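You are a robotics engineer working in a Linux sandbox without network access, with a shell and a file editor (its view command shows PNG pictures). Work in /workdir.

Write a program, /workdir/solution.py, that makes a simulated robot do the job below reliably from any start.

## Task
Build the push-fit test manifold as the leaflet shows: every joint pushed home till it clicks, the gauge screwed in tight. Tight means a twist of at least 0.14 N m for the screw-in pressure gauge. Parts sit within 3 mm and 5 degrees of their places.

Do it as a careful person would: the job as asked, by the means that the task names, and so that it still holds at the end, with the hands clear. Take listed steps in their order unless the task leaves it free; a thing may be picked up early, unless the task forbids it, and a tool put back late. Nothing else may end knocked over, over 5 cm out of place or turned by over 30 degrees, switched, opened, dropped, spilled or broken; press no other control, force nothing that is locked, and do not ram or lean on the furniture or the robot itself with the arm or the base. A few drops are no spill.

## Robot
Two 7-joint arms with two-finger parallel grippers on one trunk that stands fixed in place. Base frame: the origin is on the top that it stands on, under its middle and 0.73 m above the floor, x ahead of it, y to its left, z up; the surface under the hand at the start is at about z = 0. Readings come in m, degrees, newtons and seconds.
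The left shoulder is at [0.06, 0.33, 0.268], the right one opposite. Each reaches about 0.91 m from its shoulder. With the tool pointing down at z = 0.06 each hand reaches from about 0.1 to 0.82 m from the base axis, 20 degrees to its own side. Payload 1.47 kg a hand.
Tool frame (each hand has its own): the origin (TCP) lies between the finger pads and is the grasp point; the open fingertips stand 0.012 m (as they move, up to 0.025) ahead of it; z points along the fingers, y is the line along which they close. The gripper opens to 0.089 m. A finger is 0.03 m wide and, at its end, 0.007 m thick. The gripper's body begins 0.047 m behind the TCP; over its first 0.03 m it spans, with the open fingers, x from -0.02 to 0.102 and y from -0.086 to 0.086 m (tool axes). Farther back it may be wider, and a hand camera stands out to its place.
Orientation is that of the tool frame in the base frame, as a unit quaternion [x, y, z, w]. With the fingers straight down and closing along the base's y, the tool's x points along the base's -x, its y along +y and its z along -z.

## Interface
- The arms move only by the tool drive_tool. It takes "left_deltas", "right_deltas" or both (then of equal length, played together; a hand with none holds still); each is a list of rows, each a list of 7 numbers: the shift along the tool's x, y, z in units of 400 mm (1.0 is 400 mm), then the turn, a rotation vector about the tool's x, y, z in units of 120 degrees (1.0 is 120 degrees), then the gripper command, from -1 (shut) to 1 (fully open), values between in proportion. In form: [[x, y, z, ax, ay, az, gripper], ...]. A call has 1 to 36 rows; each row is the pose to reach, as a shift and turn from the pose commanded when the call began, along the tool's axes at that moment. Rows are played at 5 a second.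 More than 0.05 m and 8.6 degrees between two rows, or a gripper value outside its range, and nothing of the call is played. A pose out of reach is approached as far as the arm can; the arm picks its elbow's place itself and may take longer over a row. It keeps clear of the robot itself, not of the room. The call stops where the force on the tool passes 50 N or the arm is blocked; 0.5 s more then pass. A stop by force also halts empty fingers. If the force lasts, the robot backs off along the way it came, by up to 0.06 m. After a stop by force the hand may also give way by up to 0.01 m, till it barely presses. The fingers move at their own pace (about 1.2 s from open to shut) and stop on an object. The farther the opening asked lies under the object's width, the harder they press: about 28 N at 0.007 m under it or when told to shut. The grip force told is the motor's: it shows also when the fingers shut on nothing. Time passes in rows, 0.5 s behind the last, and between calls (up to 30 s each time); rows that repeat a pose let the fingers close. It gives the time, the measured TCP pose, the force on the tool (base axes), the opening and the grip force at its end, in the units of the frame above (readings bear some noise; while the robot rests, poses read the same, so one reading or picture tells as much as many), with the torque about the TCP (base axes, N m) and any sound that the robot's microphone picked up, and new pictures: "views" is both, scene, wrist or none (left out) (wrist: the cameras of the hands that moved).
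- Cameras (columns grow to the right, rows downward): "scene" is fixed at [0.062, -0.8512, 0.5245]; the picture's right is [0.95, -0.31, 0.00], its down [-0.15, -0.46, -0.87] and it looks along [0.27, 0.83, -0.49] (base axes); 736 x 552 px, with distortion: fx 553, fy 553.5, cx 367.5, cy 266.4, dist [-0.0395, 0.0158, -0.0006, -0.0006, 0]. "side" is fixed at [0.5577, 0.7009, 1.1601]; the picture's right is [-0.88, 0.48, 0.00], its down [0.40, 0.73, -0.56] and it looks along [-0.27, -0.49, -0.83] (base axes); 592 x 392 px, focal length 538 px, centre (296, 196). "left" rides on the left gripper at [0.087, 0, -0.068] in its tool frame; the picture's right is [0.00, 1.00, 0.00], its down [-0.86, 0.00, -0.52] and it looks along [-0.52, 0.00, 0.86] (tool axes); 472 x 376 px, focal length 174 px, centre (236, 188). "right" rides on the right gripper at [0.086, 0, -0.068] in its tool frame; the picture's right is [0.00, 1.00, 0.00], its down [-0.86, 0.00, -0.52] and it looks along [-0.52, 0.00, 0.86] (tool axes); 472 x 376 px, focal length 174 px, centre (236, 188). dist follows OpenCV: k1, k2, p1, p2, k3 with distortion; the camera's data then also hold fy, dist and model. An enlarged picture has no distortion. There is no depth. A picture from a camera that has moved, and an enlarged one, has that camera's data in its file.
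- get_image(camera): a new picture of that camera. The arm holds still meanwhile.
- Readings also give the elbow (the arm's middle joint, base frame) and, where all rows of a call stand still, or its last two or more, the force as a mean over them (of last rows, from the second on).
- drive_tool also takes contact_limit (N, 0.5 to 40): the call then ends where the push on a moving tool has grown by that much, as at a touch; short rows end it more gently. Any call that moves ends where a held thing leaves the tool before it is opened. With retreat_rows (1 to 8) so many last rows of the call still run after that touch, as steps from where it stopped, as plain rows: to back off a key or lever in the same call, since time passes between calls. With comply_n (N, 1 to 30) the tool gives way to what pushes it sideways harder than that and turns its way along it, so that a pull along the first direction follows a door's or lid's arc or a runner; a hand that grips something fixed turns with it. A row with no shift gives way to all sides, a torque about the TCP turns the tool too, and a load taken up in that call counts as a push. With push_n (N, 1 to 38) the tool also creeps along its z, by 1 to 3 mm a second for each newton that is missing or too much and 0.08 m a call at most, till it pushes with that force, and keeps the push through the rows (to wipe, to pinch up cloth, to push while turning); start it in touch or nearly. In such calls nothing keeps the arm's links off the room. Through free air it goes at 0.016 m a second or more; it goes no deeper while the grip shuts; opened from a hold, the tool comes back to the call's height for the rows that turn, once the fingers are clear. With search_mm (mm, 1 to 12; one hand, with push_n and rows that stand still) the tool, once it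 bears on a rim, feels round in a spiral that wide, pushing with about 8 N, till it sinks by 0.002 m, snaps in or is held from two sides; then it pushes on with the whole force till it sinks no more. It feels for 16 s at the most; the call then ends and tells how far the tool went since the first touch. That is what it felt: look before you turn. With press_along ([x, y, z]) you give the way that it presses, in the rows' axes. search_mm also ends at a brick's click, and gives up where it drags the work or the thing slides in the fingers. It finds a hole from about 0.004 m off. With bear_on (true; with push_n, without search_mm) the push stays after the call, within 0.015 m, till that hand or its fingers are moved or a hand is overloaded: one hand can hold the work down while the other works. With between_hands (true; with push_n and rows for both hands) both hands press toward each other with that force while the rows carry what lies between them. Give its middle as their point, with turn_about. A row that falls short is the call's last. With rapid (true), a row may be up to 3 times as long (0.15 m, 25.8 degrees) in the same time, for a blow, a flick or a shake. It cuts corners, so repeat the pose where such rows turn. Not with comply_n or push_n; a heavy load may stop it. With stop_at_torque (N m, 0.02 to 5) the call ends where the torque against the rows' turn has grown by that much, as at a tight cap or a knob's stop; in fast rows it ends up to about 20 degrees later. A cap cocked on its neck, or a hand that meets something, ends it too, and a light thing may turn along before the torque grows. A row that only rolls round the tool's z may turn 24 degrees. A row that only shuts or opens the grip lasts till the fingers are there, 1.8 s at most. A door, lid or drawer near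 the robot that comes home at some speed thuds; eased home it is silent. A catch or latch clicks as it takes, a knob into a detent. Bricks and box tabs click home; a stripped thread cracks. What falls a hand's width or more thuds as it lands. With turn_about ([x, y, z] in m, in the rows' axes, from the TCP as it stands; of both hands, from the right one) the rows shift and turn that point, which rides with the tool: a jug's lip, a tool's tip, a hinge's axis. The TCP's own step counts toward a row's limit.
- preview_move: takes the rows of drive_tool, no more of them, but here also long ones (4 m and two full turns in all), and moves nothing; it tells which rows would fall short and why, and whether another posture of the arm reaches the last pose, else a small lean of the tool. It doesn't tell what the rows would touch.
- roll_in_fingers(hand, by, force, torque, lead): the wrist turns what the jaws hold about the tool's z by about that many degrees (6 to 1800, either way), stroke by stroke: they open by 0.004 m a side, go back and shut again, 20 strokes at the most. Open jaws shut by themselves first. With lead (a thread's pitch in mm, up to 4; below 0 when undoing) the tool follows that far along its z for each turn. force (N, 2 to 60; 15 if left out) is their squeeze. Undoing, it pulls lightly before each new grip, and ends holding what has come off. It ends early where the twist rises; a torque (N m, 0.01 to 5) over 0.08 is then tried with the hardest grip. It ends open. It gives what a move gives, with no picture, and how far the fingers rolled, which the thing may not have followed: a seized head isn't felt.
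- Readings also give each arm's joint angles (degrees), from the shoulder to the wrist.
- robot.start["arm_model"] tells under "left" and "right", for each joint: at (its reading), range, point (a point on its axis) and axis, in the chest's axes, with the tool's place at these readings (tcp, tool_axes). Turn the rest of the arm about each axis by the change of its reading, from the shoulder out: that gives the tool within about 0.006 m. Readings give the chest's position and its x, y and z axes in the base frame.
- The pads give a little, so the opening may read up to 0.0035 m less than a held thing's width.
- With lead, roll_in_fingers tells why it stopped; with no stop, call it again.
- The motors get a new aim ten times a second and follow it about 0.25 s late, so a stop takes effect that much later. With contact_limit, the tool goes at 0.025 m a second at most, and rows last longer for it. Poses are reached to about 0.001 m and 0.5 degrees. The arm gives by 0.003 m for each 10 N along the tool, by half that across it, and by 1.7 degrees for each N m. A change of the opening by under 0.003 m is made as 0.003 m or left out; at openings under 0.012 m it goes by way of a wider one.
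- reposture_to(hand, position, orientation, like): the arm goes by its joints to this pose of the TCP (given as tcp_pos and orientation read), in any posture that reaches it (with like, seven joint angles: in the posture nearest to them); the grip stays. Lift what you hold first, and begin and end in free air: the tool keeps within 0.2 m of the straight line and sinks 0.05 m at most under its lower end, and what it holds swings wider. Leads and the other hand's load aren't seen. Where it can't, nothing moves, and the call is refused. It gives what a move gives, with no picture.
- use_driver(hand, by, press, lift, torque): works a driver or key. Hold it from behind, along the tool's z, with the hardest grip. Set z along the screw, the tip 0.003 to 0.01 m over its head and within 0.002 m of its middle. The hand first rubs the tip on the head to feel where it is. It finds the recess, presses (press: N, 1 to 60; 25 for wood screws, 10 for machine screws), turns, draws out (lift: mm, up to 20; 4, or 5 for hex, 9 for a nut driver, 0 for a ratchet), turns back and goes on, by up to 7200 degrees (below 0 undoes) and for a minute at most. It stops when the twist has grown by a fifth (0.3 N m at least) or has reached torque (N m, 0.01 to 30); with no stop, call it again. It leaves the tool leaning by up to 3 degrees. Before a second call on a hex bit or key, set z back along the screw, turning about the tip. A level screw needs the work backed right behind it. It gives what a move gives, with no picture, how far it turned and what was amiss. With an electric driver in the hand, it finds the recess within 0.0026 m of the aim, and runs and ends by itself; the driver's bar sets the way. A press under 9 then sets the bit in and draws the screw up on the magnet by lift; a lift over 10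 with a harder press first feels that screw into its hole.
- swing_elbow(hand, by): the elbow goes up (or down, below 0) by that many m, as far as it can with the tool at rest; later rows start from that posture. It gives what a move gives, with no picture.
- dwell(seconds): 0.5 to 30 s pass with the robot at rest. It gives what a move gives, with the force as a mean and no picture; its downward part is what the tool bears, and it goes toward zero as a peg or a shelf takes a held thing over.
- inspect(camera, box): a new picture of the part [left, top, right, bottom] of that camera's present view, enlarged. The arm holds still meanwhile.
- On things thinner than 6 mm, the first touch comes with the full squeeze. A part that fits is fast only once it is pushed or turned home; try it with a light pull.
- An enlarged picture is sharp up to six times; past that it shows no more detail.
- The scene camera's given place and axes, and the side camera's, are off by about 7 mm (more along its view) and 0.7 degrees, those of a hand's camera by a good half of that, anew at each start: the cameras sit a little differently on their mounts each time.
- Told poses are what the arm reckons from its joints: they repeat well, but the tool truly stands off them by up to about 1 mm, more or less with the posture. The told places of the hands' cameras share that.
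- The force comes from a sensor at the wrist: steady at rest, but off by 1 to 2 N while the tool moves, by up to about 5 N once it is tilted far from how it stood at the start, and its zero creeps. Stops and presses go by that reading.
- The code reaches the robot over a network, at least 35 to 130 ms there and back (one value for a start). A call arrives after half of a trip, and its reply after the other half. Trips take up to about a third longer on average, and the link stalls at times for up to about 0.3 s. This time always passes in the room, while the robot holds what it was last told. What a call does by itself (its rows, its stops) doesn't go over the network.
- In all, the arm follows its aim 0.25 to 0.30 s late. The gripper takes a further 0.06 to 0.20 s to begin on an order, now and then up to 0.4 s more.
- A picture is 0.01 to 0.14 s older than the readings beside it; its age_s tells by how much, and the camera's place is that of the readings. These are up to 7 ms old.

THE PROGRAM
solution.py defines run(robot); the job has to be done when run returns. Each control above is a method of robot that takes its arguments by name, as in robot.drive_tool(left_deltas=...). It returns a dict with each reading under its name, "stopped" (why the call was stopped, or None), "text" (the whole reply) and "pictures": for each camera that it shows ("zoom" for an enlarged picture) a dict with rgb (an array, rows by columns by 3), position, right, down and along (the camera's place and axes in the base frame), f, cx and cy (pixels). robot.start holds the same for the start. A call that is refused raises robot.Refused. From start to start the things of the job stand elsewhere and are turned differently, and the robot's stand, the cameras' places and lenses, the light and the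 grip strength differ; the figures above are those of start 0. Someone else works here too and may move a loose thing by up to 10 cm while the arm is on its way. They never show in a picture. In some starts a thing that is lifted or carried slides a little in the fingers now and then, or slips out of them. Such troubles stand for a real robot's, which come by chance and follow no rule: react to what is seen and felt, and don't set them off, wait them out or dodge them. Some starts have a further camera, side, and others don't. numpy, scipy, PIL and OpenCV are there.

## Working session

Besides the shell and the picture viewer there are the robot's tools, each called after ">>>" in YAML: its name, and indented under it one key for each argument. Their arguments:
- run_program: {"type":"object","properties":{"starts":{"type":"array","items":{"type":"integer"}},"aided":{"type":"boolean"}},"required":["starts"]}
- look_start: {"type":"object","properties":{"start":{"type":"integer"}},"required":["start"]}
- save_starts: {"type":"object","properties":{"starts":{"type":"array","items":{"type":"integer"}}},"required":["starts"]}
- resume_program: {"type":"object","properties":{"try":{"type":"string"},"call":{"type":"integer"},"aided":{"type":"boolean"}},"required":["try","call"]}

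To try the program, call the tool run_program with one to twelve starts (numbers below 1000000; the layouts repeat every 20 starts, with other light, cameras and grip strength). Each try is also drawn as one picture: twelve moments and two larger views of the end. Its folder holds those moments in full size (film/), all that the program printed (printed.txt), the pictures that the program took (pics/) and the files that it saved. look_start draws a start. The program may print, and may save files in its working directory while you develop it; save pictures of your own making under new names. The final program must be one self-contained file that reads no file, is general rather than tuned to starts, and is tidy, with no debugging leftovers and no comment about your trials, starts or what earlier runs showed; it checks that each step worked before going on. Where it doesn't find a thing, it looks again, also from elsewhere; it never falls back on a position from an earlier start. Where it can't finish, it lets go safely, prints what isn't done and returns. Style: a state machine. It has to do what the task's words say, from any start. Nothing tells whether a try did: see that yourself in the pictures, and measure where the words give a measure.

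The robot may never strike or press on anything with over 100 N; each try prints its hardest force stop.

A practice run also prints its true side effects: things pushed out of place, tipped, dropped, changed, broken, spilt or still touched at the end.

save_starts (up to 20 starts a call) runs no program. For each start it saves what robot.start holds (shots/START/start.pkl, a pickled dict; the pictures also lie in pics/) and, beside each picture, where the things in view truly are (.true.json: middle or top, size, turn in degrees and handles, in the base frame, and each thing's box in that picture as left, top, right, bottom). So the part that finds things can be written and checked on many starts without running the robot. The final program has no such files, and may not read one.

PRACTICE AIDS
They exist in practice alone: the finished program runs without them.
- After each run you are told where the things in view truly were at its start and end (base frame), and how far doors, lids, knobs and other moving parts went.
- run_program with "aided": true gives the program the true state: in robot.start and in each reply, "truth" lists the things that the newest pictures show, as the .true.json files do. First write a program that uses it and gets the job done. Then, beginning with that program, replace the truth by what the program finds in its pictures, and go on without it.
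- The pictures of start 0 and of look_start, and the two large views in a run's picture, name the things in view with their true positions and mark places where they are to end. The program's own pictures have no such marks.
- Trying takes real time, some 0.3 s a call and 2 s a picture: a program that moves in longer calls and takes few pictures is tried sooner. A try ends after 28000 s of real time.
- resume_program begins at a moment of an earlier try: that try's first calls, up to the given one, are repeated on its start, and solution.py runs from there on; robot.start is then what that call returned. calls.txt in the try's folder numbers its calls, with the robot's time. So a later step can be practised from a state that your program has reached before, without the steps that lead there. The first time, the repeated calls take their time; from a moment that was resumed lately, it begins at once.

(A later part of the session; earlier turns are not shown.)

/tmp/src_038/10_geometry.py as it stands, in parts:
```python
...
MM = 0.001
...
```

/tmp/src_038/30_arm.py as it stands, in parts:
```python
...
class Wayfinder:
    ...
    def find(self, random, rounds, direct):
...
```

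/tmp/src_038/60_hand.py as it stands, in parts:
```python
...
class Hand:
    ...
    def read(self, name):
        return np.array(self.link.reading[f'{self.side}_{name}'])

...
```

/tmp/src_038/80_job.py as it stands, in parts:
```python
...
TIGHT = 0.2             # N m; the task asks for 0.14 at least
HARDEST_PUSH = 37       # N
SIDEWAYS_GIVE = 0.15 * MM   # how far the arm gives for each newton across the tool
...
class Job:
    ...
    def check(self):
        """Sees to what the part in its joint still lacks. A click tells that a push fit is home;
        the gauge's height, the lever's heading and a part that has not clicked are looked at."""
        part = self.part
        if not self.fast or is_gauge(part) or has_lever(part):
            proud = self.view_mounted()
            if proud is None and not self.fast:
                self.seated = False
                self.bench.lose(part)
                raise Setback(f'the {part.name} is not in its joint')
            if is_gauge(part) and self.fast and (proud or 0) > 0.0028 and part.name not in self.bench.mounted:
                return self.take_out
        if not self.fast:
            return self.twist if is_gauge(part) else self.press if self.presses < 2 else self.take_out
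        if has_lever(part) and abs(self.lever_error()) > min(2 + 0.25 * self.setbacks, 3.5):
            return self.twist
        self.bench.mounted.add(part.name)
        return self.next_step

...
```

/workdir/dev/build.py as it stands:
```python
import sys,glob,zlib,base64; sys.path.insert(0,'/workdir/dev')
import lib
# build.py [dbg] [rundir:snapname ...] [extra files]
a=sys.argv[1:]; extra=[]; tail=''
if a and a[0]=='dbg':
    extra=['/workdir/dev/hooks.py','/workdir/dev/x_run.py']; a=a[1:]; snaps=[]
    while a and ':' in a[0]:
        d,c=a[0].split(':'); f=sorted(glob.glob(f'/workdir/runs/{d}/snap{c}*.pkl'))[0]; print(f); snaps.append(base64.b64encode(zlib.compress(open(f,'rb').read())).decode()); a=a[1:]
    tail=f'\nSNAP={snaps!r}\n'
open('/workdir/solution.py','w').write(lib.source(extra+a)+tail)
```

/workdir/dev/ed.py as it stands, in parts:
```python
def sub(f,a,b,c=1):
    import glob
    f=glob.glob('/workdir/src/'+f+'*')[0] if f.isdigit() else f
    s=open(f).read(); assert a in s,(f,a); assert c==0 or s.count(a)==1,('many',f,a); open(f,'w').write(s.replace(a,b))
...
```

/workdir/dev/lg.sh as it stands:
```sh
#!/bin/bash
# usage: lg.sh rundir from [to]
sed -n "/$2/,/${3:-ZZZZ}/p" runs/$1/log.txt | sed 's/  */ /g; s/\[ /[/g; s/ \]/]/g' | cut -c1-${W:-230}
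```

>>> run_program:
  starts: [240,241,242,243,244,245,250,253]

```text
start 240: the program ran to its end; ended at 754 s after 427 calls; force stops 0; side effects: none; picture: runs/039_start240/film.png
truly, at the start (base frame, m): red-taped copper pipe middle [0.345, 0.385, 0.07], turned -90.0 degrees; blue-taped copper pipe middle [0.345, 0.325, 0.043], turned -90.0 degrees; green-taped copper pipe middle [0.265, 0.385, 0.055], turned -90.0 degrees; push-fit gauge fitting middle [0.376, -0.017, 0.013], turned -160.0 degrees; screw-in pressure gauge middle [0.425, -0.101, 0.022], turned -178.0 degrees; push-fit relief valve middle [0.221, -0.437, 0.012], turned -83.0 degrees; push-fit shut-off valve middle [0.388, -0.221, 0.016], turned 93.0 degrees; yellow-taped copper pipe middle [0.384, 0.142, 0.008], turned -45.0 degrees; push-fit stop end middle [0.091, -0.231, 0.016], turned -59.0 degrees; leaflet middle [0.551, 0.174, 0.133], turned -84.0 degrees
truly, at the end (base frame, m): red-taped copper pipe middle [0.265, 0.05, 0.117], turned -97.0 degrees; blue-taped copper pipe middle [0.265, 0.145, 0.09], turned -42.0 degrees; green-taped copper pipe middle [0.265, -0.045, 0.102], turned -30.0 degrees; push-fit gauge fitting middle [0.265, 0.05, 0.183], turned 45.0 degrees; screw-in pressure gauge middle [0.265, 0.05, 0.214], turned -127.0 degrees; push-fit relief valve middle [0.265, -0.045, 0.166], turned -37.0 degrees; push-fit shut-off valve middle [0.26, 0.145, 0.144], turned -90.0 degrees; yellow-taped copper pipe middle [0.266, 0.145, 0.191], turned 15.0 degrees; push-fit stop end middle [0.266, 0.144, 0.216], turned -86.0 degrees
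The manifold is built.
clock 754.0 cpu 131

start 241: the program ran to its end; ended at 851 s after 495 calls; force stops 0; side effects: none; picture: runs/039_start241/film.png
truly, at the start (base frame, m): red-taped copper pipe middle [0.395, 0.335, 0.07], turned -90.0 degrees; blue-taped copper pipe middle [0.395, 0.275, 0.043], turned -90.0 degrees; green-taped copper pipe middle [0.315, 0.335, 0.055], turned -90.0 degrees; push-fit gauge fitting middle [0.387, -0.06, 0.013], turned 164.0 degrees; screw-in pressure gauge middle [0.375, 0.019, 0.022], turned -140.0 degrees; push-fit relief valve middle [0.222, -0.113, 0.012], turned -163.0 degrees; push-fit shut-off valve middle [0.239, -0.395, 0.011], turned -160.0 degrees; yellow-taped copper pipe middle [0.428, 0.401, 0.008], turned 100.0 degrees; push-fit stop end middle [0.439, -0.144, 0.016], turned -35.0 degrees; leaflet middle [0.624, 0.0, 0.133], turned -90.0 degrees
truly, at the end (base frame, m): red-taped copper pipe middle [0.315, 0.0, 0.117], turned -91.0 degrees; blue-taped copper pipe middle [0.315, 0.095, 0.09], turned -30.0 degrees; green-taped copper pipe middle [0.315, -0.095, 0.102], turned -49.0 degrees; push-fit gauge fitting middle [0.315, 0.0, 0.183], turned -37.0 degrees; screw-in pressure gauge middle [0.315, 0.0, 0.214], turned 46.0 degrees; push-fit relief valve middle [0.315, -0.095, 0.166], turned 38.0 degrees; push-fit shut-off valve middle [0.31, 0.095, 0.144], turned -90.0 degrees; yellow-taped copper pipe middle [0.316, 0.094, 0.191], turned 74.0 degrees; push-fit stop end middle [0.316, 0.094, 0.216], turned 25.0 degrees
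grip: the lift was stopped
grip: the lift was stopped
The manifold is built.
clock 851.1 cpu 127

start 242: the program ran to its end; ended at 794 s after 421 calls; force stops 0; side effects: none; picture: runs/039_start242/film.png
truly, at the start (base frame, m): red-taped copper pipe middle [0.345, 0.335, 0.07], turned -90.0 degrees; blue-taped copper pipe middle [0.345, 0.275, 0.043], turned -90.0 degrees; green-taped copper pipe middle [0.265, 0.335, 0.055], turned -90.0 degrees; push-fit gauge fitting middle [0.353, -0.096, 0.013], turned 163.0 degrees; screw-in pressure gauge middle [0.369, -0.359, 0.027], turned 166.0 degrees; push-fit relief valve middle [0.425, -0.417, 0.012], turned 54.0 degrees; push-fit shut-off valve middle [0.376, 0.026, 0.011], turned -177.0 degrees; yellow-taped copper pipe middle [0.183, 0.168, 0.008], turned 142.0 degrees; push-fit stop end middle [0.174, -0.248, 0.016], turned -56.0 degrees; leaflet middle [0.57, 0.015, 0.133], turned -89.0 degrees
truly, at the end (base frame, m): red-taped copper pipe middle [0.265, 0.0, 0.117], turned -150.0 degrees; blue-taped copper pipe middle [0.265, 0.095, 0.09], turned -150.0 degrees; green-taped copper pipe middle [0.265, -0.095, 0.102], turned -8.0 degrees; push-fit gauge fitting middle [0.265, 0.0, 0.183], turned 59.0 degrees; screw-in pressure gauge middle [0.265, 0.0, 0.214], turned -156.0 degrees; push-fit relief valve middle [0.265, -0.095, 0.166], turned -158.0 degrees; push-fit shut-off valve middle [0.26, 0.095, 0.144], turned -90.0 degrees; yellow-taped copper pipe middle [0.266, 0.094, 0.191], turned -56.0 degrees; push-fit stop end middle [0.267, 0.094, 0.216], turned -90.0 degrees
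The manifold is built.
clock 794.2 cpu 125

start 243: the program ran to its end; ended at 840 s after 466 calls; force stops 0; side effects: none; picture: runs/039_start243/film.png
truly, at the start (base frame, m): red-taped copper pipe middle [0.295, 0.335, 0.07], turned -90.0 degrees; blue-taped copper pipe middle [0.295, 0.275, 0.043], turned -90.0 degrees; green-taped copper pipe middle [0.215, 0.335, 0.055], turned -90.0 degrees; push-fit gauge fitting middle [0.159, -0.278, 0.013], turned 168.0 degrees; screw-in pressure gauge middle [0.348, -0.11, 0.022], turned 70.0 degrees; push-fit relief valve middle [0.138, -0.065, 0.012], turned 152.0 degrees; push-fit shut-off valve middle [0.207, -0.378, 0.016], turned -113.0 degrees; yellow-taped copper pipe middle [0.209, 0.415, 0.008], turned -63.0 degrees; push-fit stop end middle [0.277, -0.108, 0.016], turned 163.0 degrees; leaflet middle [0.524, 0.0, 0.133], turned -90.0 degrees
truly, at the end (base frame, m): red-taped copper pipe middle [0.215, 0.0, 0.117], turned 175.0 degrees; blue-taped copper pipe middle [0.215, 0.095, 0.09], turned -36.0 degrees; green-taped copper pipe middle [0.215, -0.095, 0.102], turned -16.0 degrees; push-fit gauge fitting middle [0.215, 0.0, 0.183], turned 27.0 degrees; screw-in pressure gauge middle [0.215, 0.0, 0.214], turned 94.0 degrees; push-fit relief valve middle [0.215, -0.095, 0.167], turned -68.0 degrees; push-fit shut-off valve middle [0.21, 0.094, 0.144], turned -90.0 degrees; yellow-taped copper pipe middle [0.215, 0.094, 0.191], turned 15.0 degrees; push-fit stop end middle [0.216, 0.093, 0.216], turned 113.0 degrees
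The manifold is built.
clock 839.5 cpu 140

start 244: the program ran to its end; ended at 839 s after 451 calls; force stops 0; side effects: none; picture: runs/039_start244/film.png
truly, at the start (base frame, m): red-taped copper pipe middle [0.295, 0.335, 0.07], turned -90.0 degrees; blue-taped copper pipe middle [0.295, 0.275, 0.043], turned -90.0 degrees; green-taped copper pipe middle [0.215, 0.335, 0.055], turned -90.0 degrees; push-fit gauge fitting middle [0.201, -0.415, 0.018], turned 69.0 degrees; screw-in pressure gauge middle [0.38, -0.278, 0.022], turned -77.0 degrees; push-fit relief valve middle [0.4, -0.385, 0.012], turned -72.0 degrees; push-fit shut-off valve middle [0.3, 0.111, 0.011], turned 35.0 degrees; yellow-taped copper pipe middle [0.445, 0.281, 0.008], turned -149.0 degrees; push-fit stop end middle [0.124, -0.07, 0.016], turned 111.0 degrees; leaflet middle [0.518, 0.003, 0.133], turned -90.0 degrees
truly, at the end (base frame, m): red-taped copper pipe middle [0.215, 0.0, 0.117], turned -87.0 degrees; blue-taped copper pipe middle [0.215, 0.095, 0.09], turned -43.0 degrees; green-taped copper pipe middle [0.215, -0.095, 0.102], turned -16.0 degrees; push-fit gauge fitting middle [0.215, 0.0, 0.183], turned 8.0 degrees; screw-in pressure gauge middle [0.215, 0.0, 0.214], turned -13.0 degrees; push-fit relief valve middle [0.215, -0.095, 0.166], turned 71.0 degrees; push-fit shut-off valve middle [0.21, 0.095, 0.144], turned -90.0 degrees; yellow-taped copper pipe middle [0.215, 0.095, 0.191], turned -16.0 degrees; push-fit stop end middle [0.215, 0.095, 0.216], turned 172.0 degrees
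grip: the lift was stopped
The manifold is built.
clock 838.5 cpu 126

start 245: the program ran to its end; ended at 796 s after 475 calls; force stops 0; side effects: none; picture: runs/039_start245/film.png
truly, at the start (base frame, m): red-taped copper pipe middle [0.395, 0.335, 0.07], turned -90.0 degrees; blue-taped copper pipe middle [0.395, 0.275, 0.043], turned -90.0 degrees; green-taped copper pipe middle [0.315, 0.335, 0.055], turned -90.0 degrees; push-fit gauge fitting middle [0.229, -0.462, 0.013], turned -123.0 degrees; screw-in pressure gauge middle [0.516, -0.376, 0.022], turned -139.0 degrees; push-fit relief valve middle [0.476, -0.07, 0.012], turned -16.0 degrees; push-fit shut-off valve middle [0.197, -0.111, 0.011], turned -143.0 degrees; yellow-taped copper pipe middle [0.24, 0.135, 0.008], turned -144.0 degrees; push-fit stop end middle [0.404, 0.034, 0.016], turned -173.0 degrees; leaflet middle [0.628, -0.03, 0.133], turned -90.0 degrees
truly, at the end (base frame, m): red-taped copper pipe middle [0.315, 0.0, 0.117], turned 179.0 degrees; blue-taped copper pipe middle [0.315, 0.095, 0.09], turned -29.0 degrees; green-taped copper pipe middle [0.315, -0.095, 0.102], turned -45.0 degrees; push-fit gauge fitting middle [0.315, 0.0, 0.183], turned -30.0 degrees; screw-in pressure gauge middle [0.315, 0.0, 0.214], turned -26.0 degrees; push-fit relief valve middle [0.315, -0.095, 0.166], turned -23.0 degrees; push-fit shut-off valve middle [0.31, 0.095, 0.144], turned -90.0 degrees; yellow-taped copper pipe middle [0.316, 0.094, 0.191], turned -31.0 degrees; push-fit stop end middle [0.316, 0.094, 0.216], turned 171.0 degrees
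seat: the gauge does not go in
The manifold is built.
clock 796.3 cpu 121

start 250: the program ran to its end; ended at 883 s after 488 calls; force stops 0; side effects: none; picture: runs/039_start250/film.png
truly, at the start (base frame, m): red-taped copper pipe middle [0.395, 0.435, 0.07], turned -90.0 degrees; blue-taped copper pipe middle [0.395, 0.375, 0.043], turned -90.0 degrees; green-taped copper pipe middle [0.315, 0.435, 0.055], turned -90.0 degrees; push-fit gauge fitting middle [0.486, -0.173, 0.013], turned 118.0 degrees; screw-in pressure gauge middle [0.216, -0.097, 0.022], turned 29.0 degrees; push-fit relief valve middle [0.569, -0.244, 0.012], turned -109.0 degrees; push-fit shut-off valve middle [0.363, -0.359, 0.014], turned -30.0 degrees; yellow-taped copper pipe middle [0.214, 0.415, 0.008], turned 153.0 degrees; push-fit stop end middle [0.342, -0.229, 0.021], turned -101.0 degrees; leaflet middle [0.565, 0.209, 0.133], turned -79.0 degrees
truly, at the end (base frame, m): red-taped copper pipe middle [0.315, 0.1, 0.117], turned 149.0 degrees; blue-taped copper pipe middle [0.315, 0.195, 0.09], turned -165.0 degrees; green-taped copper pipe middle [0.315, 0.005, 0.102], turned 76.0 degrees; push-fit gauge fitting middle [0.315, 0.1, 0.183], turned -10.0 degrees; screw-in pressure gauge middle [0.315, 0.1, 0.214], turned 83.0 degrees; push-fit relief valve middle [0.315, 0.005, 0.166], turned -53.0 degrees; push-fit shut-off valve middle [0.311, 0.195, 0.144], turned -90.0 degrees; yellow-taped copper pipe middle [0.316, 0.194, 0.191], turned 32.0 degrees; push-fit stop end middle [0.317, 0.194, 0.216], turned 40.0 degrees
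carry: the left arm was stopped on its way: stopped (left hand): the held thing left the tool; the commanded pose is now the measured one
carry: the left arm was stopped on its way: stopped (left hand): the held thing left the tool; the commanded pose is now the measured one
The manifold is built.
clock 882.5 cpu 158

start 253: the program ran to its end; ended at 981 s after 536 calls; force stops 0; side effects: none; picture: runs/039_start253/film.png
truly, at the start (base frame, m): red-taped copper pipe middle [0.395, 0.385, 0.07], turned -90.0 degrees; blue-taped copper pipe middle [0.395, 0.325, 0.043], turned -90.0 degrees; green-taped copper pipe middle [0.315, 0.385, 0.055], turned -90.0 degrees; push-fit gauge fitting middle [0.596, -0.255, 0.013], turned -17.0 degrees; screw-in pressure gauge middle [0.216, -0.304, 0.022], turned -48.0 degrees; push-fit relief valve middle [0.45, -0.017, 0.013], turned 23.0 degrees; push-fit shut-off valve middle [0.303, -0.156, 0.015], turned 83.0 degrees; yellow-taped copper pipe middle [0.397, 0.115, 0.008], turned 18.0 degrees; push-fit stop end middle [0.47, -0.109, 0.016], turned 148.0 degrees; leaflet middle [0.628, 0.005, 0.133], turned -90.0 degrees
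truly, at the end (base frame, m): red-taped copper pipe middle [0.315, 0.05, 0.117], turned 15.0 degrees; blue-taped copper pipe middle [0.315, 0.145, 0.09], turned -135.0 degrees; green-taped copper pipe middle [0.315, -0.045, 0.102], turned -180.0 degrees; push-fit gauge fitting middle [0.315, 0.05, 0.183], turned -48.0 degrees; screw-in pressure gauge middle [0.315, 0.05, 0.215], turned 33.0 degrees; push-fit relief valve middle [0.316, -0.045, 0.166], turned -30.0 degrees; push-fit shut-off valve middle [0.31, 0.145, 0.144], turned -89.0 degrees; yellow-taped copper pipe middle [0.316, 0.144, 0.191], turned -153.0 degrees; push-fit stop end middle [0.316, 0.144, 0.216], turned 170.0 degrees
set_down: the right arm was stopped on its way: stopped (right hand): the held thing left the tool; the commanded pose is now the measured one
grip: the lift was stopped
grip: the gauge fitting has moved
approach: the gauge fitting is no longer where it was
carry: the left arm was stopped on its way: stopped (left hand): the held thing left the tool; the commanded pose is now the measured one
The manifold is built.
clock 981.3 cpu 203
```

```bash
cd /workdir; grep -l "leant\|hardest press" runs/039*/log.txt; W=260 dev/lg.sh 039_start253 "== seat gauge call" "== next_step gauge call" | grep -v "in_tool"; echo; W=170 dev/lg.sh 039_start245 "== align gauge call" "== screw gauge call" | grep -v "in_tool" | awk 'NR<20 || /fit|==|!!/ || /end-mouth.*-6\.\]/'
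```

```text
== seat gauge call 338
339 drive l 2 t 565.5 [315.2 49.5 242.5] F [0.6 0.5 -1.1] T [-0.06 0.11 0.01] w 0.0488 27.5 
 end-mouth [0. -0.6 3.] aimed [0. 0. 3.] lean 0.3
340 drive l 10 {'contact_limit': 9} t 568.1 [314.9 49.8 235.] F [0.1 0.8 1.8] T [-0.08 0.21 0.01] w 0.0488 27.1 
 end-mouth [-0.4 -0.4 -4.5] aimed [0. 0. -6.] lean 0.1
== screw gauge call 340
341 repos r 0 t 570.6 [219.6 -520.3 429.5] F [0.3 0.1 0.1] T [0. 0.03 0.03] w 0.0383 0.0 [-44 -30 0 109 -7 112 150] 
342 drive r 1 t 571.4 [219.8 -520.1 429.6] F [0.4 0.1 0.2] T [0. 0.03 0.03] w 0.0383 0.0 
343 roll_ l 0 {'by': 1800, 'lead': 1.4, 'torque': 0.2, 'force': 25} t 630.8 [315.4 49.8 232.8] F [1.2 -0.4 -0.3] T [0.07 0.19 0.01] w 0.0729 0.1 ['fingers rolled: 970.0', 'strokes: 6']
344 roll_ l 0 {'by': 1800, 'lead': 1.4, 'torque': 0.2, 'force': 25} t 681.7 [315.5 50.9 233.] F [0.4 -0.1 -0.7] T [0.02 0.07 0.01] w 0.0723 0.1 the twist at the wrist rose to the torque asked for ['fingers rolled: 462.0', 'strokes: 5', 'stopped: the twist at t
== release gauge call 344
345 drive l 1 t 683.2 [315.5 50.9 232.9] F [0.4 -0.2 -0.8] T [0.03 0.07 0.01] w 0.0624 0.1 
346 drive l 4 t 684.6 [316.1 52. 282.5] F [0.8 -0.2 -0.8] T [0.03 0.13 0.01] w 0.0624 0.0 
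== check gauge call 346
347 repos l 0 t 690.2 [219.8 520.1 429.8] F [0.8 -0.4 -1.2] T [0.09 0.19 -0.01] w 0.0624 0.1 [-42 -29 0 109 -7 112 150] 
348 drive l 1 t 691.0 [219.7 520.1 429.8] F [0.9 -0.4 -1.1] T [0.09 0.19 -0.01] w 0.0624 0.0 
349 repos r 0 t 693.8 [376.5 14.9 342.2] F [0.1 -0.1 0.] T [0.04 0. 0.01] w 0.0383 0.1 [30 9 1 92 31 98 60] 
350 drive r 1 t 694.6 [376.5 14.8 342.2] F [0.2 0. 0.1] T [0.02 0. 0.02] w 0.0383 0.1 
 fit 80 gauge support 0.61 moved [0.9 -0.4 0.5] [0.1 0.2 0.] at [314. 50.8 192.5] lean 0.3
 fit 80 gauge fitting support 0.86 moved [0. 0. 0.] [0. 0. 0.] at [315.2 50.1 162.] lean 0.0
== next_step gauge call 351

== align gauge call 250
 fit 59 gauge fitting support 0.65 moved [0.3 0. -0.2] [0. 0. 0.] at [315.8 -0.5 161.8] lean 0.0
 fit 59 gauge fitting support 0.56 moved [0.3 0. -0.2] [0. 0. 0.] at [315.8 -0.5 161.8] lean 0.0
 fit 60 gauge support 0.54 moved [0.1 1.4 1.1] [-0.3 -0. 0.2] at [315.8 0.8 219.7] lean 0.1
 fit 60 gauge support 0.53 moved [0.1 1.4 1.1] [-0.3 -0. 0.2] at [315.8 0.8 219.7] lean 0.1
253 drive r 2 t 370.8 [315. -2.6 245.8] F [-0.3 0. -0.6] T [-0.01 -0.04 0.] w 0.0489 27.1 
 end-mouth [-0. -0.2 8.2] aimed [0. 0. 8.] lean 0.1
 fit 61 gauge fitting support 0.66 moved [0.3 -0.3 -0.5] [0. 0. 0.] at [315.7 -0.8 161.5] lean 0.0
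 fit 61 gauge fitting support 0.54 moved [0.3 -0.3 -0.5] [0. 0. 0.] at [315.7 -0.8 161.5] lean 0.0
 fit 62 gauge support 0.54 moved [-0.2 0.4 0.4] [0. 0. 0.] at [315.5 -0.3 211.4] lean 0.0
 fit 62 gauge support 0.42 moved [-0.2 0.4 0.4] [0. 0. 0.] at [315.5 -0.3 211.4] lean 0.0
== seat gauge call 255
256 drive r 2 t 373.3 [315. -3.6 240.3] F [0.1 0.5 -0.6] T [-0.1 0.03 0.01] w 0.0489 27.4 
 end-mouth [-0.2 -0.5 3.3] aimed [0. 0. 3.] lean 0.0
257 drive r 10 {'contact_limit': 9} t 375.8 [315.7 -1.2 235.4] F [-1.2 1.2 7.3] T [-0.25 0.07 0.] w 0.0489 27.7 
 end-mouth [0.6 1.8 -1.6] aimed [0. 0. -6.] lean 0.3
258 drive r 2 t 376.8 [316.6 -3.6 240.2] F [-0.3 0.8 0.1] T [-0.08 -0.01 0.01] w 0.0489 27.1 
 end-mouth [1.4 -0.5 3.2] aimed [1.5 0. 3.] lean 0.0
259 drive r 10 {'contact_limit': 9} t 379.4 [316.3 -1.6 235.5] F [-4. 0.4 7.5] T [-0.16 0.11 -0.01] w 0.0489 27.2 
 end-mouth [1.1 1.5 -1.5] aimed [1.5 0. -6.] lean 0.0
 end-mouth [1.1 1.6 -1.3] aimed [0.7 1.3 -6.] lean 0.0
 end-mouth [-0.4 1.4 -1.4] aimed [-0.7 1.3 -6.] lean 0.3
 end-mouth [-0.4 1.1 -1.4] aimed [-1.5 -0. -6.] lean 0.3
 end-mouth [-0. 1.1 -1.4] aimed [-0.7 -1.3 -6.] lean 0.3
 end-mouth [-0. 1.1 -1.3] aimed [0.7 -1.3 -6.] lean 0.5
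!! setback the gauge does not go in
== recover gauge call 269
 fit 63 gauge support 0.61 moved [-0.3 -0.6 -0.4] [-1.1 0. 0.] at [315.8 -1.6 220.] lean 1.6
== carry gauge call 273
 fit 64 gauge support 0.62 moved [0.1 -0.1 0.1] [0. 0. 0.] at [316.2 -0.3 218.] lean 0.1
== align gauge call 280
 fit 65 gauge fitting support 0.65 moved [0.3 0.1 0.3] [0. 0. 0.] at [315.7 -0.4 162.3] lean 0.0
 fit 65 gauge fitting support 0.77 moved [0.3 0.1 0.3] [0. 0. 0.] at [315.7 -0.4 162.3] lean 0.0
 fit 66 gauge support 0.61 moved [-0.1 -1.7 -2.4] [0.8 0. 0.] at [316.1 -2. 215.6] lean 0.9
 fit 66 gauge support 0.64 moved [-0.1 -1.7 -2.4] [0.8 0. 0.] at [316.1 -2. 215.6] lean 0.9
 fit 67 gauge fitting support 0.63 moved [0.2 -0.1 -0.1] [0. 0. 0.] at [315.6 -0.6 161.9] lean 0.0
 fit 67 gauge fitting support 0.77 moved [0.2 -0.1 -0.1] [0. 0. 0.] at [315.6 -0.6 161.9] lean 0.0
 fit 68 gauge support 0.62 moved [0.1 0.2 -0.] [0.2 0. -0.] at [315.1 -0. 211.1] lean 0.2
 fit 68 gauge support 0.65 moved [0.1 0.2 -0.] [0.2 0. -0.] at [315.1 -0. 211.1] lean 0.2
== seat gauge call 285
 end-mouth [0.4 -0.1 -4.1] aimed [0. -0. -6.] lean 0.1
== screw gauge call 287
```

```bash
cd /workdir; cat > /tmp/p.py <<'EOF'
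import glob,re
for f in sorted(glob.glob('runs/03[2-9]*/log.txt')):
    if '036' in f: continue
    t=open(f).read(); 
    for m in re.finditer(r'== screw gauge',t):
        pre=t[:m.start()]; post=t[m.start():t.find('== next_step',m.start())]
        em=re.findall(r'end-mouth \[([^\]]*)\]',pre)[-1].split()[2]
        z0=re.findall(r'drive \w \d+ .*? t [\d.]+ \[([^\]]*)\]',pre)[-1].split()[2]
        rolls=re.findall(r'roll_ .*? t [\d.]+ \[([^\]]*)\].*?fingers rolled: ([\d.]+)',post)
        fit=re.findall(r'fit \d+ gauge support ([\d.]+) moved \[([^\]]*)\].*? at \[([^\]]*)\]',post)
        fh=re.findall(r'fit \d+ gauge fitting support ([\d.]+) moved \[([^\]]*)\].*? at \[([^\]]*)\]',post)
        print(f[5:17],'seat',em,'sink %.1f'%(float(z0)-float(rolls[-1][0].split()[2])),'rolled',[r[1] for r in rolls],'proud',[ (a[0],round(float(a[2].split()[2])-float(b[2].split()[2])-30,1)) for a,b in zip(fit,fh)])
EOF
python /tmp/p.py
```

```text
032_start161 seat -4. sink 6.0 rolled ['980.0', '452.0'] proud [('0.67', 2.5)]
032_start164 seat -4.5 sink 3.8 rolled ['1210.0', '222.0'] proud [('0.63', 2.1)]
032_start165 seat -4.6 sink 5.1 rolled ['1090.0', '318.0'] proud [('0.68', 0.5)]
032_start168 seat -4.5 sink 3.7 rolled ['1210.0', '213.0'] proud [('0.64', 1.2)]
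032_start170 seat -4.6 sink 3.9 rolled ['1210.0', '208.0'] proud [('0.63', 1.1)]
032_start171 seat -4.3 sink 4.2 rolled ['1030.0', '392.0'] proud [('0.64', 2.6)]
032_start175 seat -4. sink 4.5 rolled ['910.0', '489.0'] proud [('0.66', 1.2)]
033_start154 seat -4.3 sink 3.4 rolled ['1160.0', '273.0'] proud [('0.66', 2.1)]
034_start180 seat -4.3 sink 2.9 rolled ['1210.0', '215.0'] proud [('0.62', 0.5)]
034_start182 seat -4.2 sink 4.8 rolled ['1030.0', '400.0'] proud [('0.65', 2.0)]
034_start186 seat -4.5 sink 4.6 rolled ['1030.0', '402.0'] proud [('0.65', 2.3)]
034_start192 seat -4.5 sink 3.3 rolled ['1210.0', '191.0'] proud [('0.65', 1.6)]
034_start194 seat -4.2 sink 4.4 rolled ['1110.0', '300.0'] proud [('0.65', 2.0)]
034_start196 seat -4.2 sink 4.4 rolled ['1146.0', '284.0'] proud [('0.63', 2.2)]
034_start197 seat -4.3 sink 3.6 rolled ['1110.0', '310.0'] proud [('0.69', 1.2)]
034_start198 seat -4.6 sink 5.3 rolled ['1040.0', '386.0'] proud [('0.65', 1.1)]
035_start202 seat -3.2 sink 5.0 rolled ['910.0', '503.0'] proud [('0.59', 2.2)]
035_start203 seat -4.1 sink 4.9 rolled ['1010.0', '404.0'] proud [('0.60', 2.2)]
035_start207 seat -4.4 sink 3.5 rolled ['1120.0', '315.0'] proud [('0.62', 1.0)]
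035_start209 seat -4.4 sink 4.2 rolled ['1070.0', '353.0'] proud [('0.63', 1.2)]
035_start212 seat -4.4 sink 4.8 rolled ['1000.0', '413.0'] proud [('0.63', 0.4)]
035_start213 seat -4.6 sink 4.6 rolled ['960.0', '464.0'] proud [('0.60', 1.3)]
035_start216 seat -3.9 sink 4.0 rolled ['1030.0', '388.0'] proud [('0.61', 2.3)]
035_start219 seat -4.2 sink 4.4 rolled ['980.0', '439.0'] proud [('0.63', 0.9)]
037_start220 seat -4.8 sink 3.9 rolled ['1030.0', '359.0'] proud [('0.61', 0.8)]
037_start221 seat -4.1 sink 4.7 rolled ['980.0', '452.0'] proud [('0.64', 0.7)]
037_start224 seat -3.8 sink 3.1 rolled ['1070.0', '353.0'] proud [('0.59', 2.4)]
037_start225 seat -4.3 sink 3.9 rolled ['1100.0', '311.0'] proud [('0.65', 0.5)]
038_start226 seat -4.6 sink 4.5 rolled ['1210.0', '224.0'] proud [('0.61', 1.2)]
038_start228 seat -4.3 sink 5.3 rolled ['1210.0', '213.0'] proud [('0.62', 1.2)]
038_start230 seat -4.2 sink 2.4 rolled ['1210.0', '181.0'] proud [('0.62', 1.3)]
038_start231 seat -4.3 sink 6.6 rolled ['1030.0', '396.0'] proud [('0.60', 2.5)]
038_start234 seat -4.5 sink 5.3 rolled ['1050.0', '386.0'] proud [('0.62', 2.4)]
038_start235 seat -4.7 sink 4.7 rolled ['1080.0', '310.0'] proud [('0.65', 1.2)]
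038_start237 seat -4.4 sink 7.2 rolled ['1070.0', '310.0'] proud [('0.62', 0.8)]
038_start238 seat -3.4 sink 4.8 rolled ['940.0', '488.0'] proud [('0.59', 1.0)]
039_start240 seat -4.4 sink 4.2 rolled ['1210.0', '203.0'] proud [('0.60', 0.3)]
039_start241 seat -4. sink 5.4 rolled ['970.0', '463.0'] proud [('0.65', 1.2)]
039_start242 seat -3.9 sink 3.9 rolled ['910.0', '503.0'] proud [('0.63', 2.0)]
039_start243 seat -4.3 sink 3.0 rolled ['1130.0', '285.0'] proud [('0.60', 1.9)]
039_start244 seat -4.2 sink 3.9 rolled ['1030.0', '400.0'] proud [('0.58', 2.6)]
039_start245 seat -4.1 sink 3.4 rolled ['1100.0', '325.0'] proud [('0.63', 2.5)]
039_start250 seat -4.3 sink 4.5 rolled ['1210.0', '206.0'] proud [('0.60', 0.9)]
039_start253 seat -4.5 sink 2.0 rolled ['970.0', '462.0'] proud [('0.61', 0.5)]
```

```bash
cd /workdir; grep -h "heard" runs/03[5-9]*/log.txt | grep -o "heard[^']*" | sort | uniq -c; python - <<'EOF'
import sys; sys.path.insert(0,'dev')
from ed import *
sub('80',"(proud or 0) > 0.0028 and","(proud or 0) > MOST_PROUD and")
sub('80',"""HARDEST_PUSH = 37 ""","""MOST_PROUD = 3.5 * MM   # a tight gauge that stands higher than this has jammed on its thread
HARDEST_PUSH = 37 """)
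EOF
sed -n 5,14p src/80_job.py; python dev/build.py dbg
```

```text
    248 heard: snap
      4 heard: thud
      1 heard: thud, thud
# ---------------------------------------------------------------------------

THREAD_PITCH = 1.4      # mm
TIGHT = 0.2             # N m; the task asks for 0.14 at least
MOST_PROUD = 3.5 * MM   # a tight gauge that stands higher than this has jammed on its thread
HARDEST_PUSH = 37       # N
SIDEWAYS_GIVE = 0.15 * MM   # how far the arm gives for each newton across the tool
MOST_SETBACKS = 12      # for one step
```

>>> run_program:
  starts: [246,247,248,249,251,252,254,256]

```text
start 246: the program ran to its end; ended at 851 s after 496 calls; force stops 0; side effects: none; picture: runs/040_start246/film.png
truly, at the start (base frame, m): red-taped copper pipe middle [0.295, 0.335, 0.07], turned -90.0 degrees; blue-taped copper pipe middle [0.295, 0.275, 0.043], turned -90.0 degrees; green-taped copper pipe middle [0.215, 0.335, 0.055], turned -90.0 degrees; push-fit gauge fitting middle [0.289, -0.522, 0.013], turned -167.0 degrees; screw-in pressure gauge middle [0.344, -0.23, 0.022], turned 67.0 degrees; push-fit relief valve middle [0.277, -0.183, 0.013], turned 96.0 degrees; push-fit shut-off valve middle [0.292, 0.029, 0.011], turned -150.0 degrees; yellow-taped copper pipe middle [0.147, 0.009, 0.008], turned -3.0 degrees; push-fit stop end middle [0.06, -0.207, 0.016], turned -133.0 degrees; leaflet middle [0.523, 0.047, 0.133], turned -88.0 degrees
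truly, at the end (base frame, m): red-taped copper pipe middle [0.215, 0.0, 0.117], turned -31.0 degrees; blue-taped copper pipe middle [0.215, 0.095, 0.09], turned -136.0 degrees; green-taped copper pipe middle [0.215, -0.095, 0.102], turned -23.0 degrees; push-fit gauge fitting middle [0.215, 0.0, 0.183], turned -27.0 degrees; screw-in pressure gauge middle [0.215, 0.0, 0.214], turned 121.0 degrees; push-fit relief valve middle [0.215, -0.095, 0.166], turned -19.0 degrees; push-fit shut-off valve middle [0.21, 0.095, 0.144], turned -90.0 degrees; yellow-taped copper pipe middle [0.215, 0.096, 0.191], turned 38.0 degrees; push-fit stop end middle [0.215, 0.096, 0.216], turned 108.0 degrees
carry: the right arm was stopped on its way: stopped (right hand): the held thing left the tool; the commanded pose is now the measured one
The manifold is built.
clock 851.3 cpu 133

start 247: the program ran to its end; ended at 754 s after 429 calls; force stops 0; side effects: none; picture: runs/040_start247/film.png
truly, at the start (base frame, m): red-taped copper pipe middle [0.345, 0.285, 0.07], turned -90.0 degrees; blue-taped copper pipe middle [0.345, 0.225, 0.043], turned -90.0 degrees; green-taped copper pipe middle [0.265, 0.285, 0.055], turned -90.0 degrees; push-fit gauge fitting middle [0.411, -0.532, 0.013], turned -95.0 degrees; screw-in pressure gauge middle [0.467, -0.315, 0.022], turned 73.0 degrees; push-fit relief valve middle [0.377, -0.203, 0.012], turned -166.0 degrees; push-fit shut-off valve middle [0.214, -0.277, 0.015], turned 90.0 degrees; yellow-taped copper pipe middle [0.365, -0.079, 0.008], turned -32.0 degrees; push-fit stop end middle [0.188, -0.376, 0.016], turned -48.0 degrees; leaflet middle [0.578, -0.001, 0.133], turned -91.0 degrees
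truly, at the end (base frame, m): red-taped copper pipe middle [0.265, -0.05, 0.117], turned -44.0 degrees; blue-taped copper pipe middle [0.265, 0.045, 0.09], turned -136.0 degrees; green-taped copper pipe middle [0.265, -0.145, 0.102], turned -30.0 degrees; push-fit gauge fitting middle [0.265, -0.05, 0.183], turned -45.0 degrees; screw-in pressure gauge middle [0.265, -0.05, 0.214], turned 171.0 degrees; push-fit relief valve middle [0.265, -0.145, 0.167], turned 22.0 degrees; push-fit shut-off valve middle [0.26, 0.045, 0.144], turned -91.0 degrees; yellow-taped copper pipe middle [0.266, 0.045, 0.191], turned 39.0 degrees; push-fit stop end middle [0.266, 0.045, 0.216], turned -61.0 degrees
The manifold is built.
clock 753.6 cpu 106

start 248: the program ran to its end; ended at 746 s after 424 calls; force stops 1, the hardest at 50 N; side effects: none; picture: runs/040_start248/film.png
truly, at the start (base frame, m): red-taped copper pipe middle [0.345, 0.385, 0.07], turned -90.0 degrees; blue-taped copper pipe middle [0.345, 0.325, 0.043], turned -90.0 degrees; green-taped copper pipe middle [0.265, 0.385, 0.055], turned -90.0 degrees; push-fit gauge fitting middle [0.156, -0.04, 0.013], turned 113.0 degrees; screw-in pressure gauge middle [0.3, -0.264, 0.027], turned -30.0 degrees; push-fit relief valve middle [0.185, -0.248, 0.012], turned -18.0 degrees; push-fit shut-off valve middle [0.171, 0.049, 0.011], turned 140.0 degrees; yellow-taped copper pipe middle [0.384, 0.149, 0.008], turned -177.0 degrees; push-fit stop end middle [0.438, -0.185, 0.016], turned -174.0 degrees; leaflet middle [0.573, 0.047, 0.133], turned -88.0 degrees
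truly, at the end (base frame, m): red-taped copper pipe middle [0.264, 0.049, 0.118], turned -90.0 degrees; blue-taped copper pipe middle [0.265, 0.145, 0.09], turned -64.0 degrees; green-taped copper pipe middle [0.265, -0.045, 0.102], turned -32.0 degrees; push-fit gauge fitting middle [0.262, 0.047, 0.184], turned -42.0 degrees; screw-in pressure gauge middle [0.261, 0.046, 0.216], turned 53.0 degrees; push-fit relief valve middle [0.265, -0.045, 0.166], turned 68.0 degrees; push-fit shut-off valve middle [0.26, 0.145, 0.144], turned -89.0 degrees; yellow-taped copper pipe middle [0.266, 0.144, 0.191], turned 59.0 degrees; push-fit stop end middle [0.266, 0.144, 0.216], turned 143.0 degrees
carry: the left arm was stopped on its way: stopped (left hand): the force on the tool passed its limit at 50 N (the readings are from after the stop); the commanded pose is now the measured one
The manifold is built.
clock 745.9 cpu 111

start 249: the program ran to its end; ended at 778 s after 470 calls; force stops 0; side effects: none; picture: runs/040_start249/film.png
truly, at the start (base frame, m): red-taped copper pipe middle [0.395, 0.335, 0.07], turned -90.0 degrees; blue-taped copper pipe middle [0.395, 0.275, 0.043], turned -90.0 degrees; green-taped copper pipe middle [0.315, 0.335, 0.055], turned -90.0 degrees; screw-in pressure gauge middle [0.167, -0.343, 0.022], turned 169.0 degrees; push-fit relief valve middle [0.457, -0.266, 0.015], turned 12.0 degrees; push-fit shut-off valve middle [0.482, -0.198, 0.011], turned -40.0 degrees; yellow-taped copper pipe middle [0.435, 0.41, 0.008], turned 119.0 degrees; push-fit stop end middle [0.157, -0.064, 0.016], turned 12.0 degrees; leaflet middle [0.583, 0.094, 0.133], turned -85.0 degrees
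truly, at the end (base frame, m): red-taped copper pipe middle [0.315, 0.0, 0.117], turned -165.0 degrees; blue-taped copper pipe middle [0.315, 0.095, 0.09], turned -72.0 degrees; green-taped copper pipe middle [0.315, -0.095, 0.102], turned -49.0 degrees; screw-in pressure gauge middle [0.315, 0.0, 0.214], turned 162.0 degrees; push-fit relief valve middle [0.315, -0.095, 0.166], turned -7.0 degrees; push-fit shut-off valve middle [0.31, 0.095, 0.144], turned -90.0 degrees; yellow-taped copper pipe middle [0.316, 0.094, 0.191], turned -13.0 degrees; push-fit stop end middle [0.316, 0.094, 0.216], turned 50.0 degrees
The manifold is built.
clock 777.6 cpu 112

start 251: the program ran to its end; ended at 926 s after 506 calls; force stops 0; side effects: none; picture: runs/040_start251/film.png
truly, at the start (base frame, m): red-taped copper pipe middle [0.295, 0.335, 0.07], turned -90.0 degrees; blue-taped copper pipe middle [0.295, 0.275, 0.043], turned -90.0 degrees; green-taped copper pipe middle [0.215, 0.335, 0.055], turned -90.0 degrees; push-fit gauge fitting middle [0.266, -0.334, 0.018], turned 36.0 degrees; screw-in pressure gauge middle [0.293, -0.145, 0.022], turned 46.0 degrees; push-fit relief valve middle [0.035, -0.164, 0.012], turned -167.0 degrees; push-fit shut-off valve middle [0.331, 0.154, 0.011], turned 73.0 degrees; yellow-taped copper pipe middle [0.3, 0.418, 0.008], turned 141.0 degrees; push-fit stop end middle [0.134, -0.067, 0.016], turned 14.0 degrees; leaflet middle [0.465, 0.074, 0.133], turned -91.0 degrees
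truly, at the end (base frame, m): red-taped copper pipe middle [0.215, 0.0, 0.117], turned -25.0 degrees; blue-taped copper pipe middle [0.215, 0.095, 0.09], turned -45.0 degrees; green-taped copper pipe middle [0.215, -0.095, 0.102], turned -14.0 degrees; push-fit gauge fitting middle [0.215, 0.0, 0.183], turned 45.0 degrees; screw-in pressure gauge middle [0.215, 0.0, 0.214], turned 83.0 degrees; push-fit relief valve middle [0.215, -0.095, 0.166], turned -54.0 degrees; push-fit shut-off valve middle [0.21, 0.095, 0.144], turned -91.0 degrees; yellow-taped copper pipe middle [0.215, 0.095, 0.191], turned -105.0 degrees; push-fit stop end middle [0.215, 0.095, 0.216], turned 2.0 degrees
carry: the left arm was stopped on its way: stopped (left hand): the held thing left the tool; the commanded pose is now the measured one
grip: the fingers met something on their way down to the stop end
The manifold is built.
clock 925.6 cpu 141

start 252: the program ran to its end; ended at 933 s after 507 calls; force stops 0; side effects: none; picture: runs/040_start252/film.png
truly, at the start (base frame, m): red-taped copper pipe middle [0.295, 0.435, 0.07], turned -90.0 degrees; blue-taped copper pipe middle [0.295, 0.375, 0.043], turned -90.0 degrees; green-taped copper pipe middle [0.215, 0.435, 0.055], turned -90.0 degrees; push-fit gauge fitting middle [0.156, -0.094, 0.013], turned -92.0 degrees; screw-in pressure gauge middle [0.036, -0.186, 0.022], turned -167.0 degrees; push-fit relief valve middle [0.331, -0.297, 0.018], turned 131.0 degrees; push-fit shut-off valve middle [0.214, -0.195, 0.019], turned 114.0 degrees; yellow-taped copper pipe middle [0.275, 0.166, 0.008], turned -13.0 degrees; push-fit stop end middle [0.192, -0.269, 0.021], turned 43.0 degrees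; leaflet middle [0.524, 0.1, 0.133], turned -90.0 degrees
truly, at the end (base frame, m): red-taped copper pipe middle [0.215, 0.1, 0.117], turned -44.0 degrees; blue-taped copper pipe middle [0.215, 0.195, 0.09], turned -3.0 degrees; green-taped copper pipe middle [0.215, 0.005, 0.102], turned -45.0 degrees; push-fit gauge fitting middle [0.215, 0.1, 0.183], turned 44.0 degrees; screw-in pressure gauge middle [0.215, 0.1, 0.214], turned -102.0 degrees; push-fit relief valve middle [0.215, 0.005, 0.166], turned -75.0 degrees; push-fit shut-off valve middle [0.21, 0.195, 0.144], turned -91.0 degrees; yellow-taped copper pipe middle [0.216, 0.194, 0.191], turned 15.0 degrees; push-fit stop end middle [0.216, 0.194, 0.217], turned -2.0 degrees
grip: the lift was stopped
The manifold is built.
clock 932.8 cpu 165

start 254: the program ran to its end; ended at 989 s after 546 calls; force stops 0; side effects: none; picture: runs/040_start254/film.png
truly, at the start (base frame, m): red-taped copper pipe middle [0.345, 0.335, 0.07], turned -90.0 degrees; blue-taped copper pipe middle [0.345, 0.275, 0.043], turned -90.0 degrees; green-taped copper pipe middle [0.265, 0.335, 0.055], turned -90.0 degrees; push-fit gauge fitting middle [0.403, -0.191, 0.013], turned 74.0 degrees; screw-in pressure gauge middle [0.254, -0.412, 0.027], turned -128.0 degrees; push-fit relief valve middle [0.321, -0.514, 0.012], turned 57.0 degrees; push-fit shut-off valve middle [0.357, -0.131, 0.011], turned -107.0 degrees; yellow-taped copper pipe middle [0.185, 0.353, 0.008], turned -98.0 degrees; push-fit stop end middle [0.324, 0.061, 0.016], turned -121.0 degrees; leaflet middle [0.556, -0.05, 0.133], turned -85.0 degrees
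truly, at the end (base frame, m): red-taped copper pipe middle [0.265, 0.0, 0.117], turned -38.0 degrees; blue-taped copper pipe middle [0.265, 0.095, 0.09], turned -44.0 degrees; green-taped copper pipe middle [0.265, -0.095, 0.102], turned -26.0 degrees; push-fit gauge fitting middle [0.265, 0.0, 0.183], turned 45.0 degrees; screw-in pressure gauge middle [0.265, 0.0, 0.214], turned -15.0 degrees; push-fit relief valve middle [0.265, -0.095, 0.166], turned -24.0 degrees; push-fit shut-off valve middle [0.26, 0.095, 0.144], turned -90.0 degrees; yellow-taped copper pipe middle [0.266, 0.095, 0.191], turned -14.0 degrees; push-fit stop end middle [0.266, 0.095, 0.216], turned -118.0 degrees
approach: no way to take the yellow pipe
approach: no way to take the yellow pipe
approach: no way to take the yellow pipe
approach: no way to take the yellow pipe
approach: no way to take the yellow pipe
The manifold is built.
clock 988.9 cpu 153

start 256: the program ran to its end; ended at 923 s after 487 calls; force stops 0; side effects: none; picture: runs/040_start256/film.png
truly, at the start (base frame, m): red-taped copper pipe middle [0.295, 0.335, 0.07], turned -90.0 degrees; blue-taped copper pipe middle [0.295, 0.275, 0.043], turned -90.0 degrees; green-taped copper pipe middle [0.215, 0.335, 0.055], turned -90.0 degrees; push-fit gauge fitting middle [0.142, -0.159, 0.013], turned 134.0 degrees; screw-in pressure gauge middle [0.274, -0.141, 0.022], turned 19.0 degrees; push-fit relief valve middle [0.248, -0.284, 0.018], turned 22.0 degrees; push-fit shut-off valve middle [0.419, -0.244, 0.011], turned -142.0 degrees; yellow-taped copper pipe middle [0.233, 0.474, 0.008], turned 139.0 degrees; push-fit stop end middle [0.268, -0.358, 0.021], turned -180.0 degrees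; leaflet middle [0.492, 0.06, 0.133], turned -92.0 degrees
truly, at the end (base frame, m): red-taped copper pipe middle [0.215, 0.0, 0.117], turned -22.0 degrees; blue-taped copper pipe middle [0.215, 0.095, 0.09], turned -89.0 degrees; green-taped copper pipe middle [0.215, -0.095, 0.102], turned -17.0 degrees; push-fit gauge fitting middle [0.215, 0.0, 0.183], turned -15.0 degrees; screw-in pressure gauge middle [0.215, 0.0, 0.217], turned -154.0 degrees; push-fit relief valve middle [0.215, -0.095, 0.166], turned -30.0 degrees; push-fit shut-off valve middle [0.21, 0.095, 0.144], turned -90.0 degrees; yellow-taped copper pipe middle [0.216, 0.094, 0.191], turned 28.0 degrees; push-fit stop end middle [0.217, 0.094, 0.216], turned 121.0 degrees
grip: the gauge fitting has moved
approach: the gauge fitting is no longer where it was
The manifold is built.
clock 922.7 cpu 145
```

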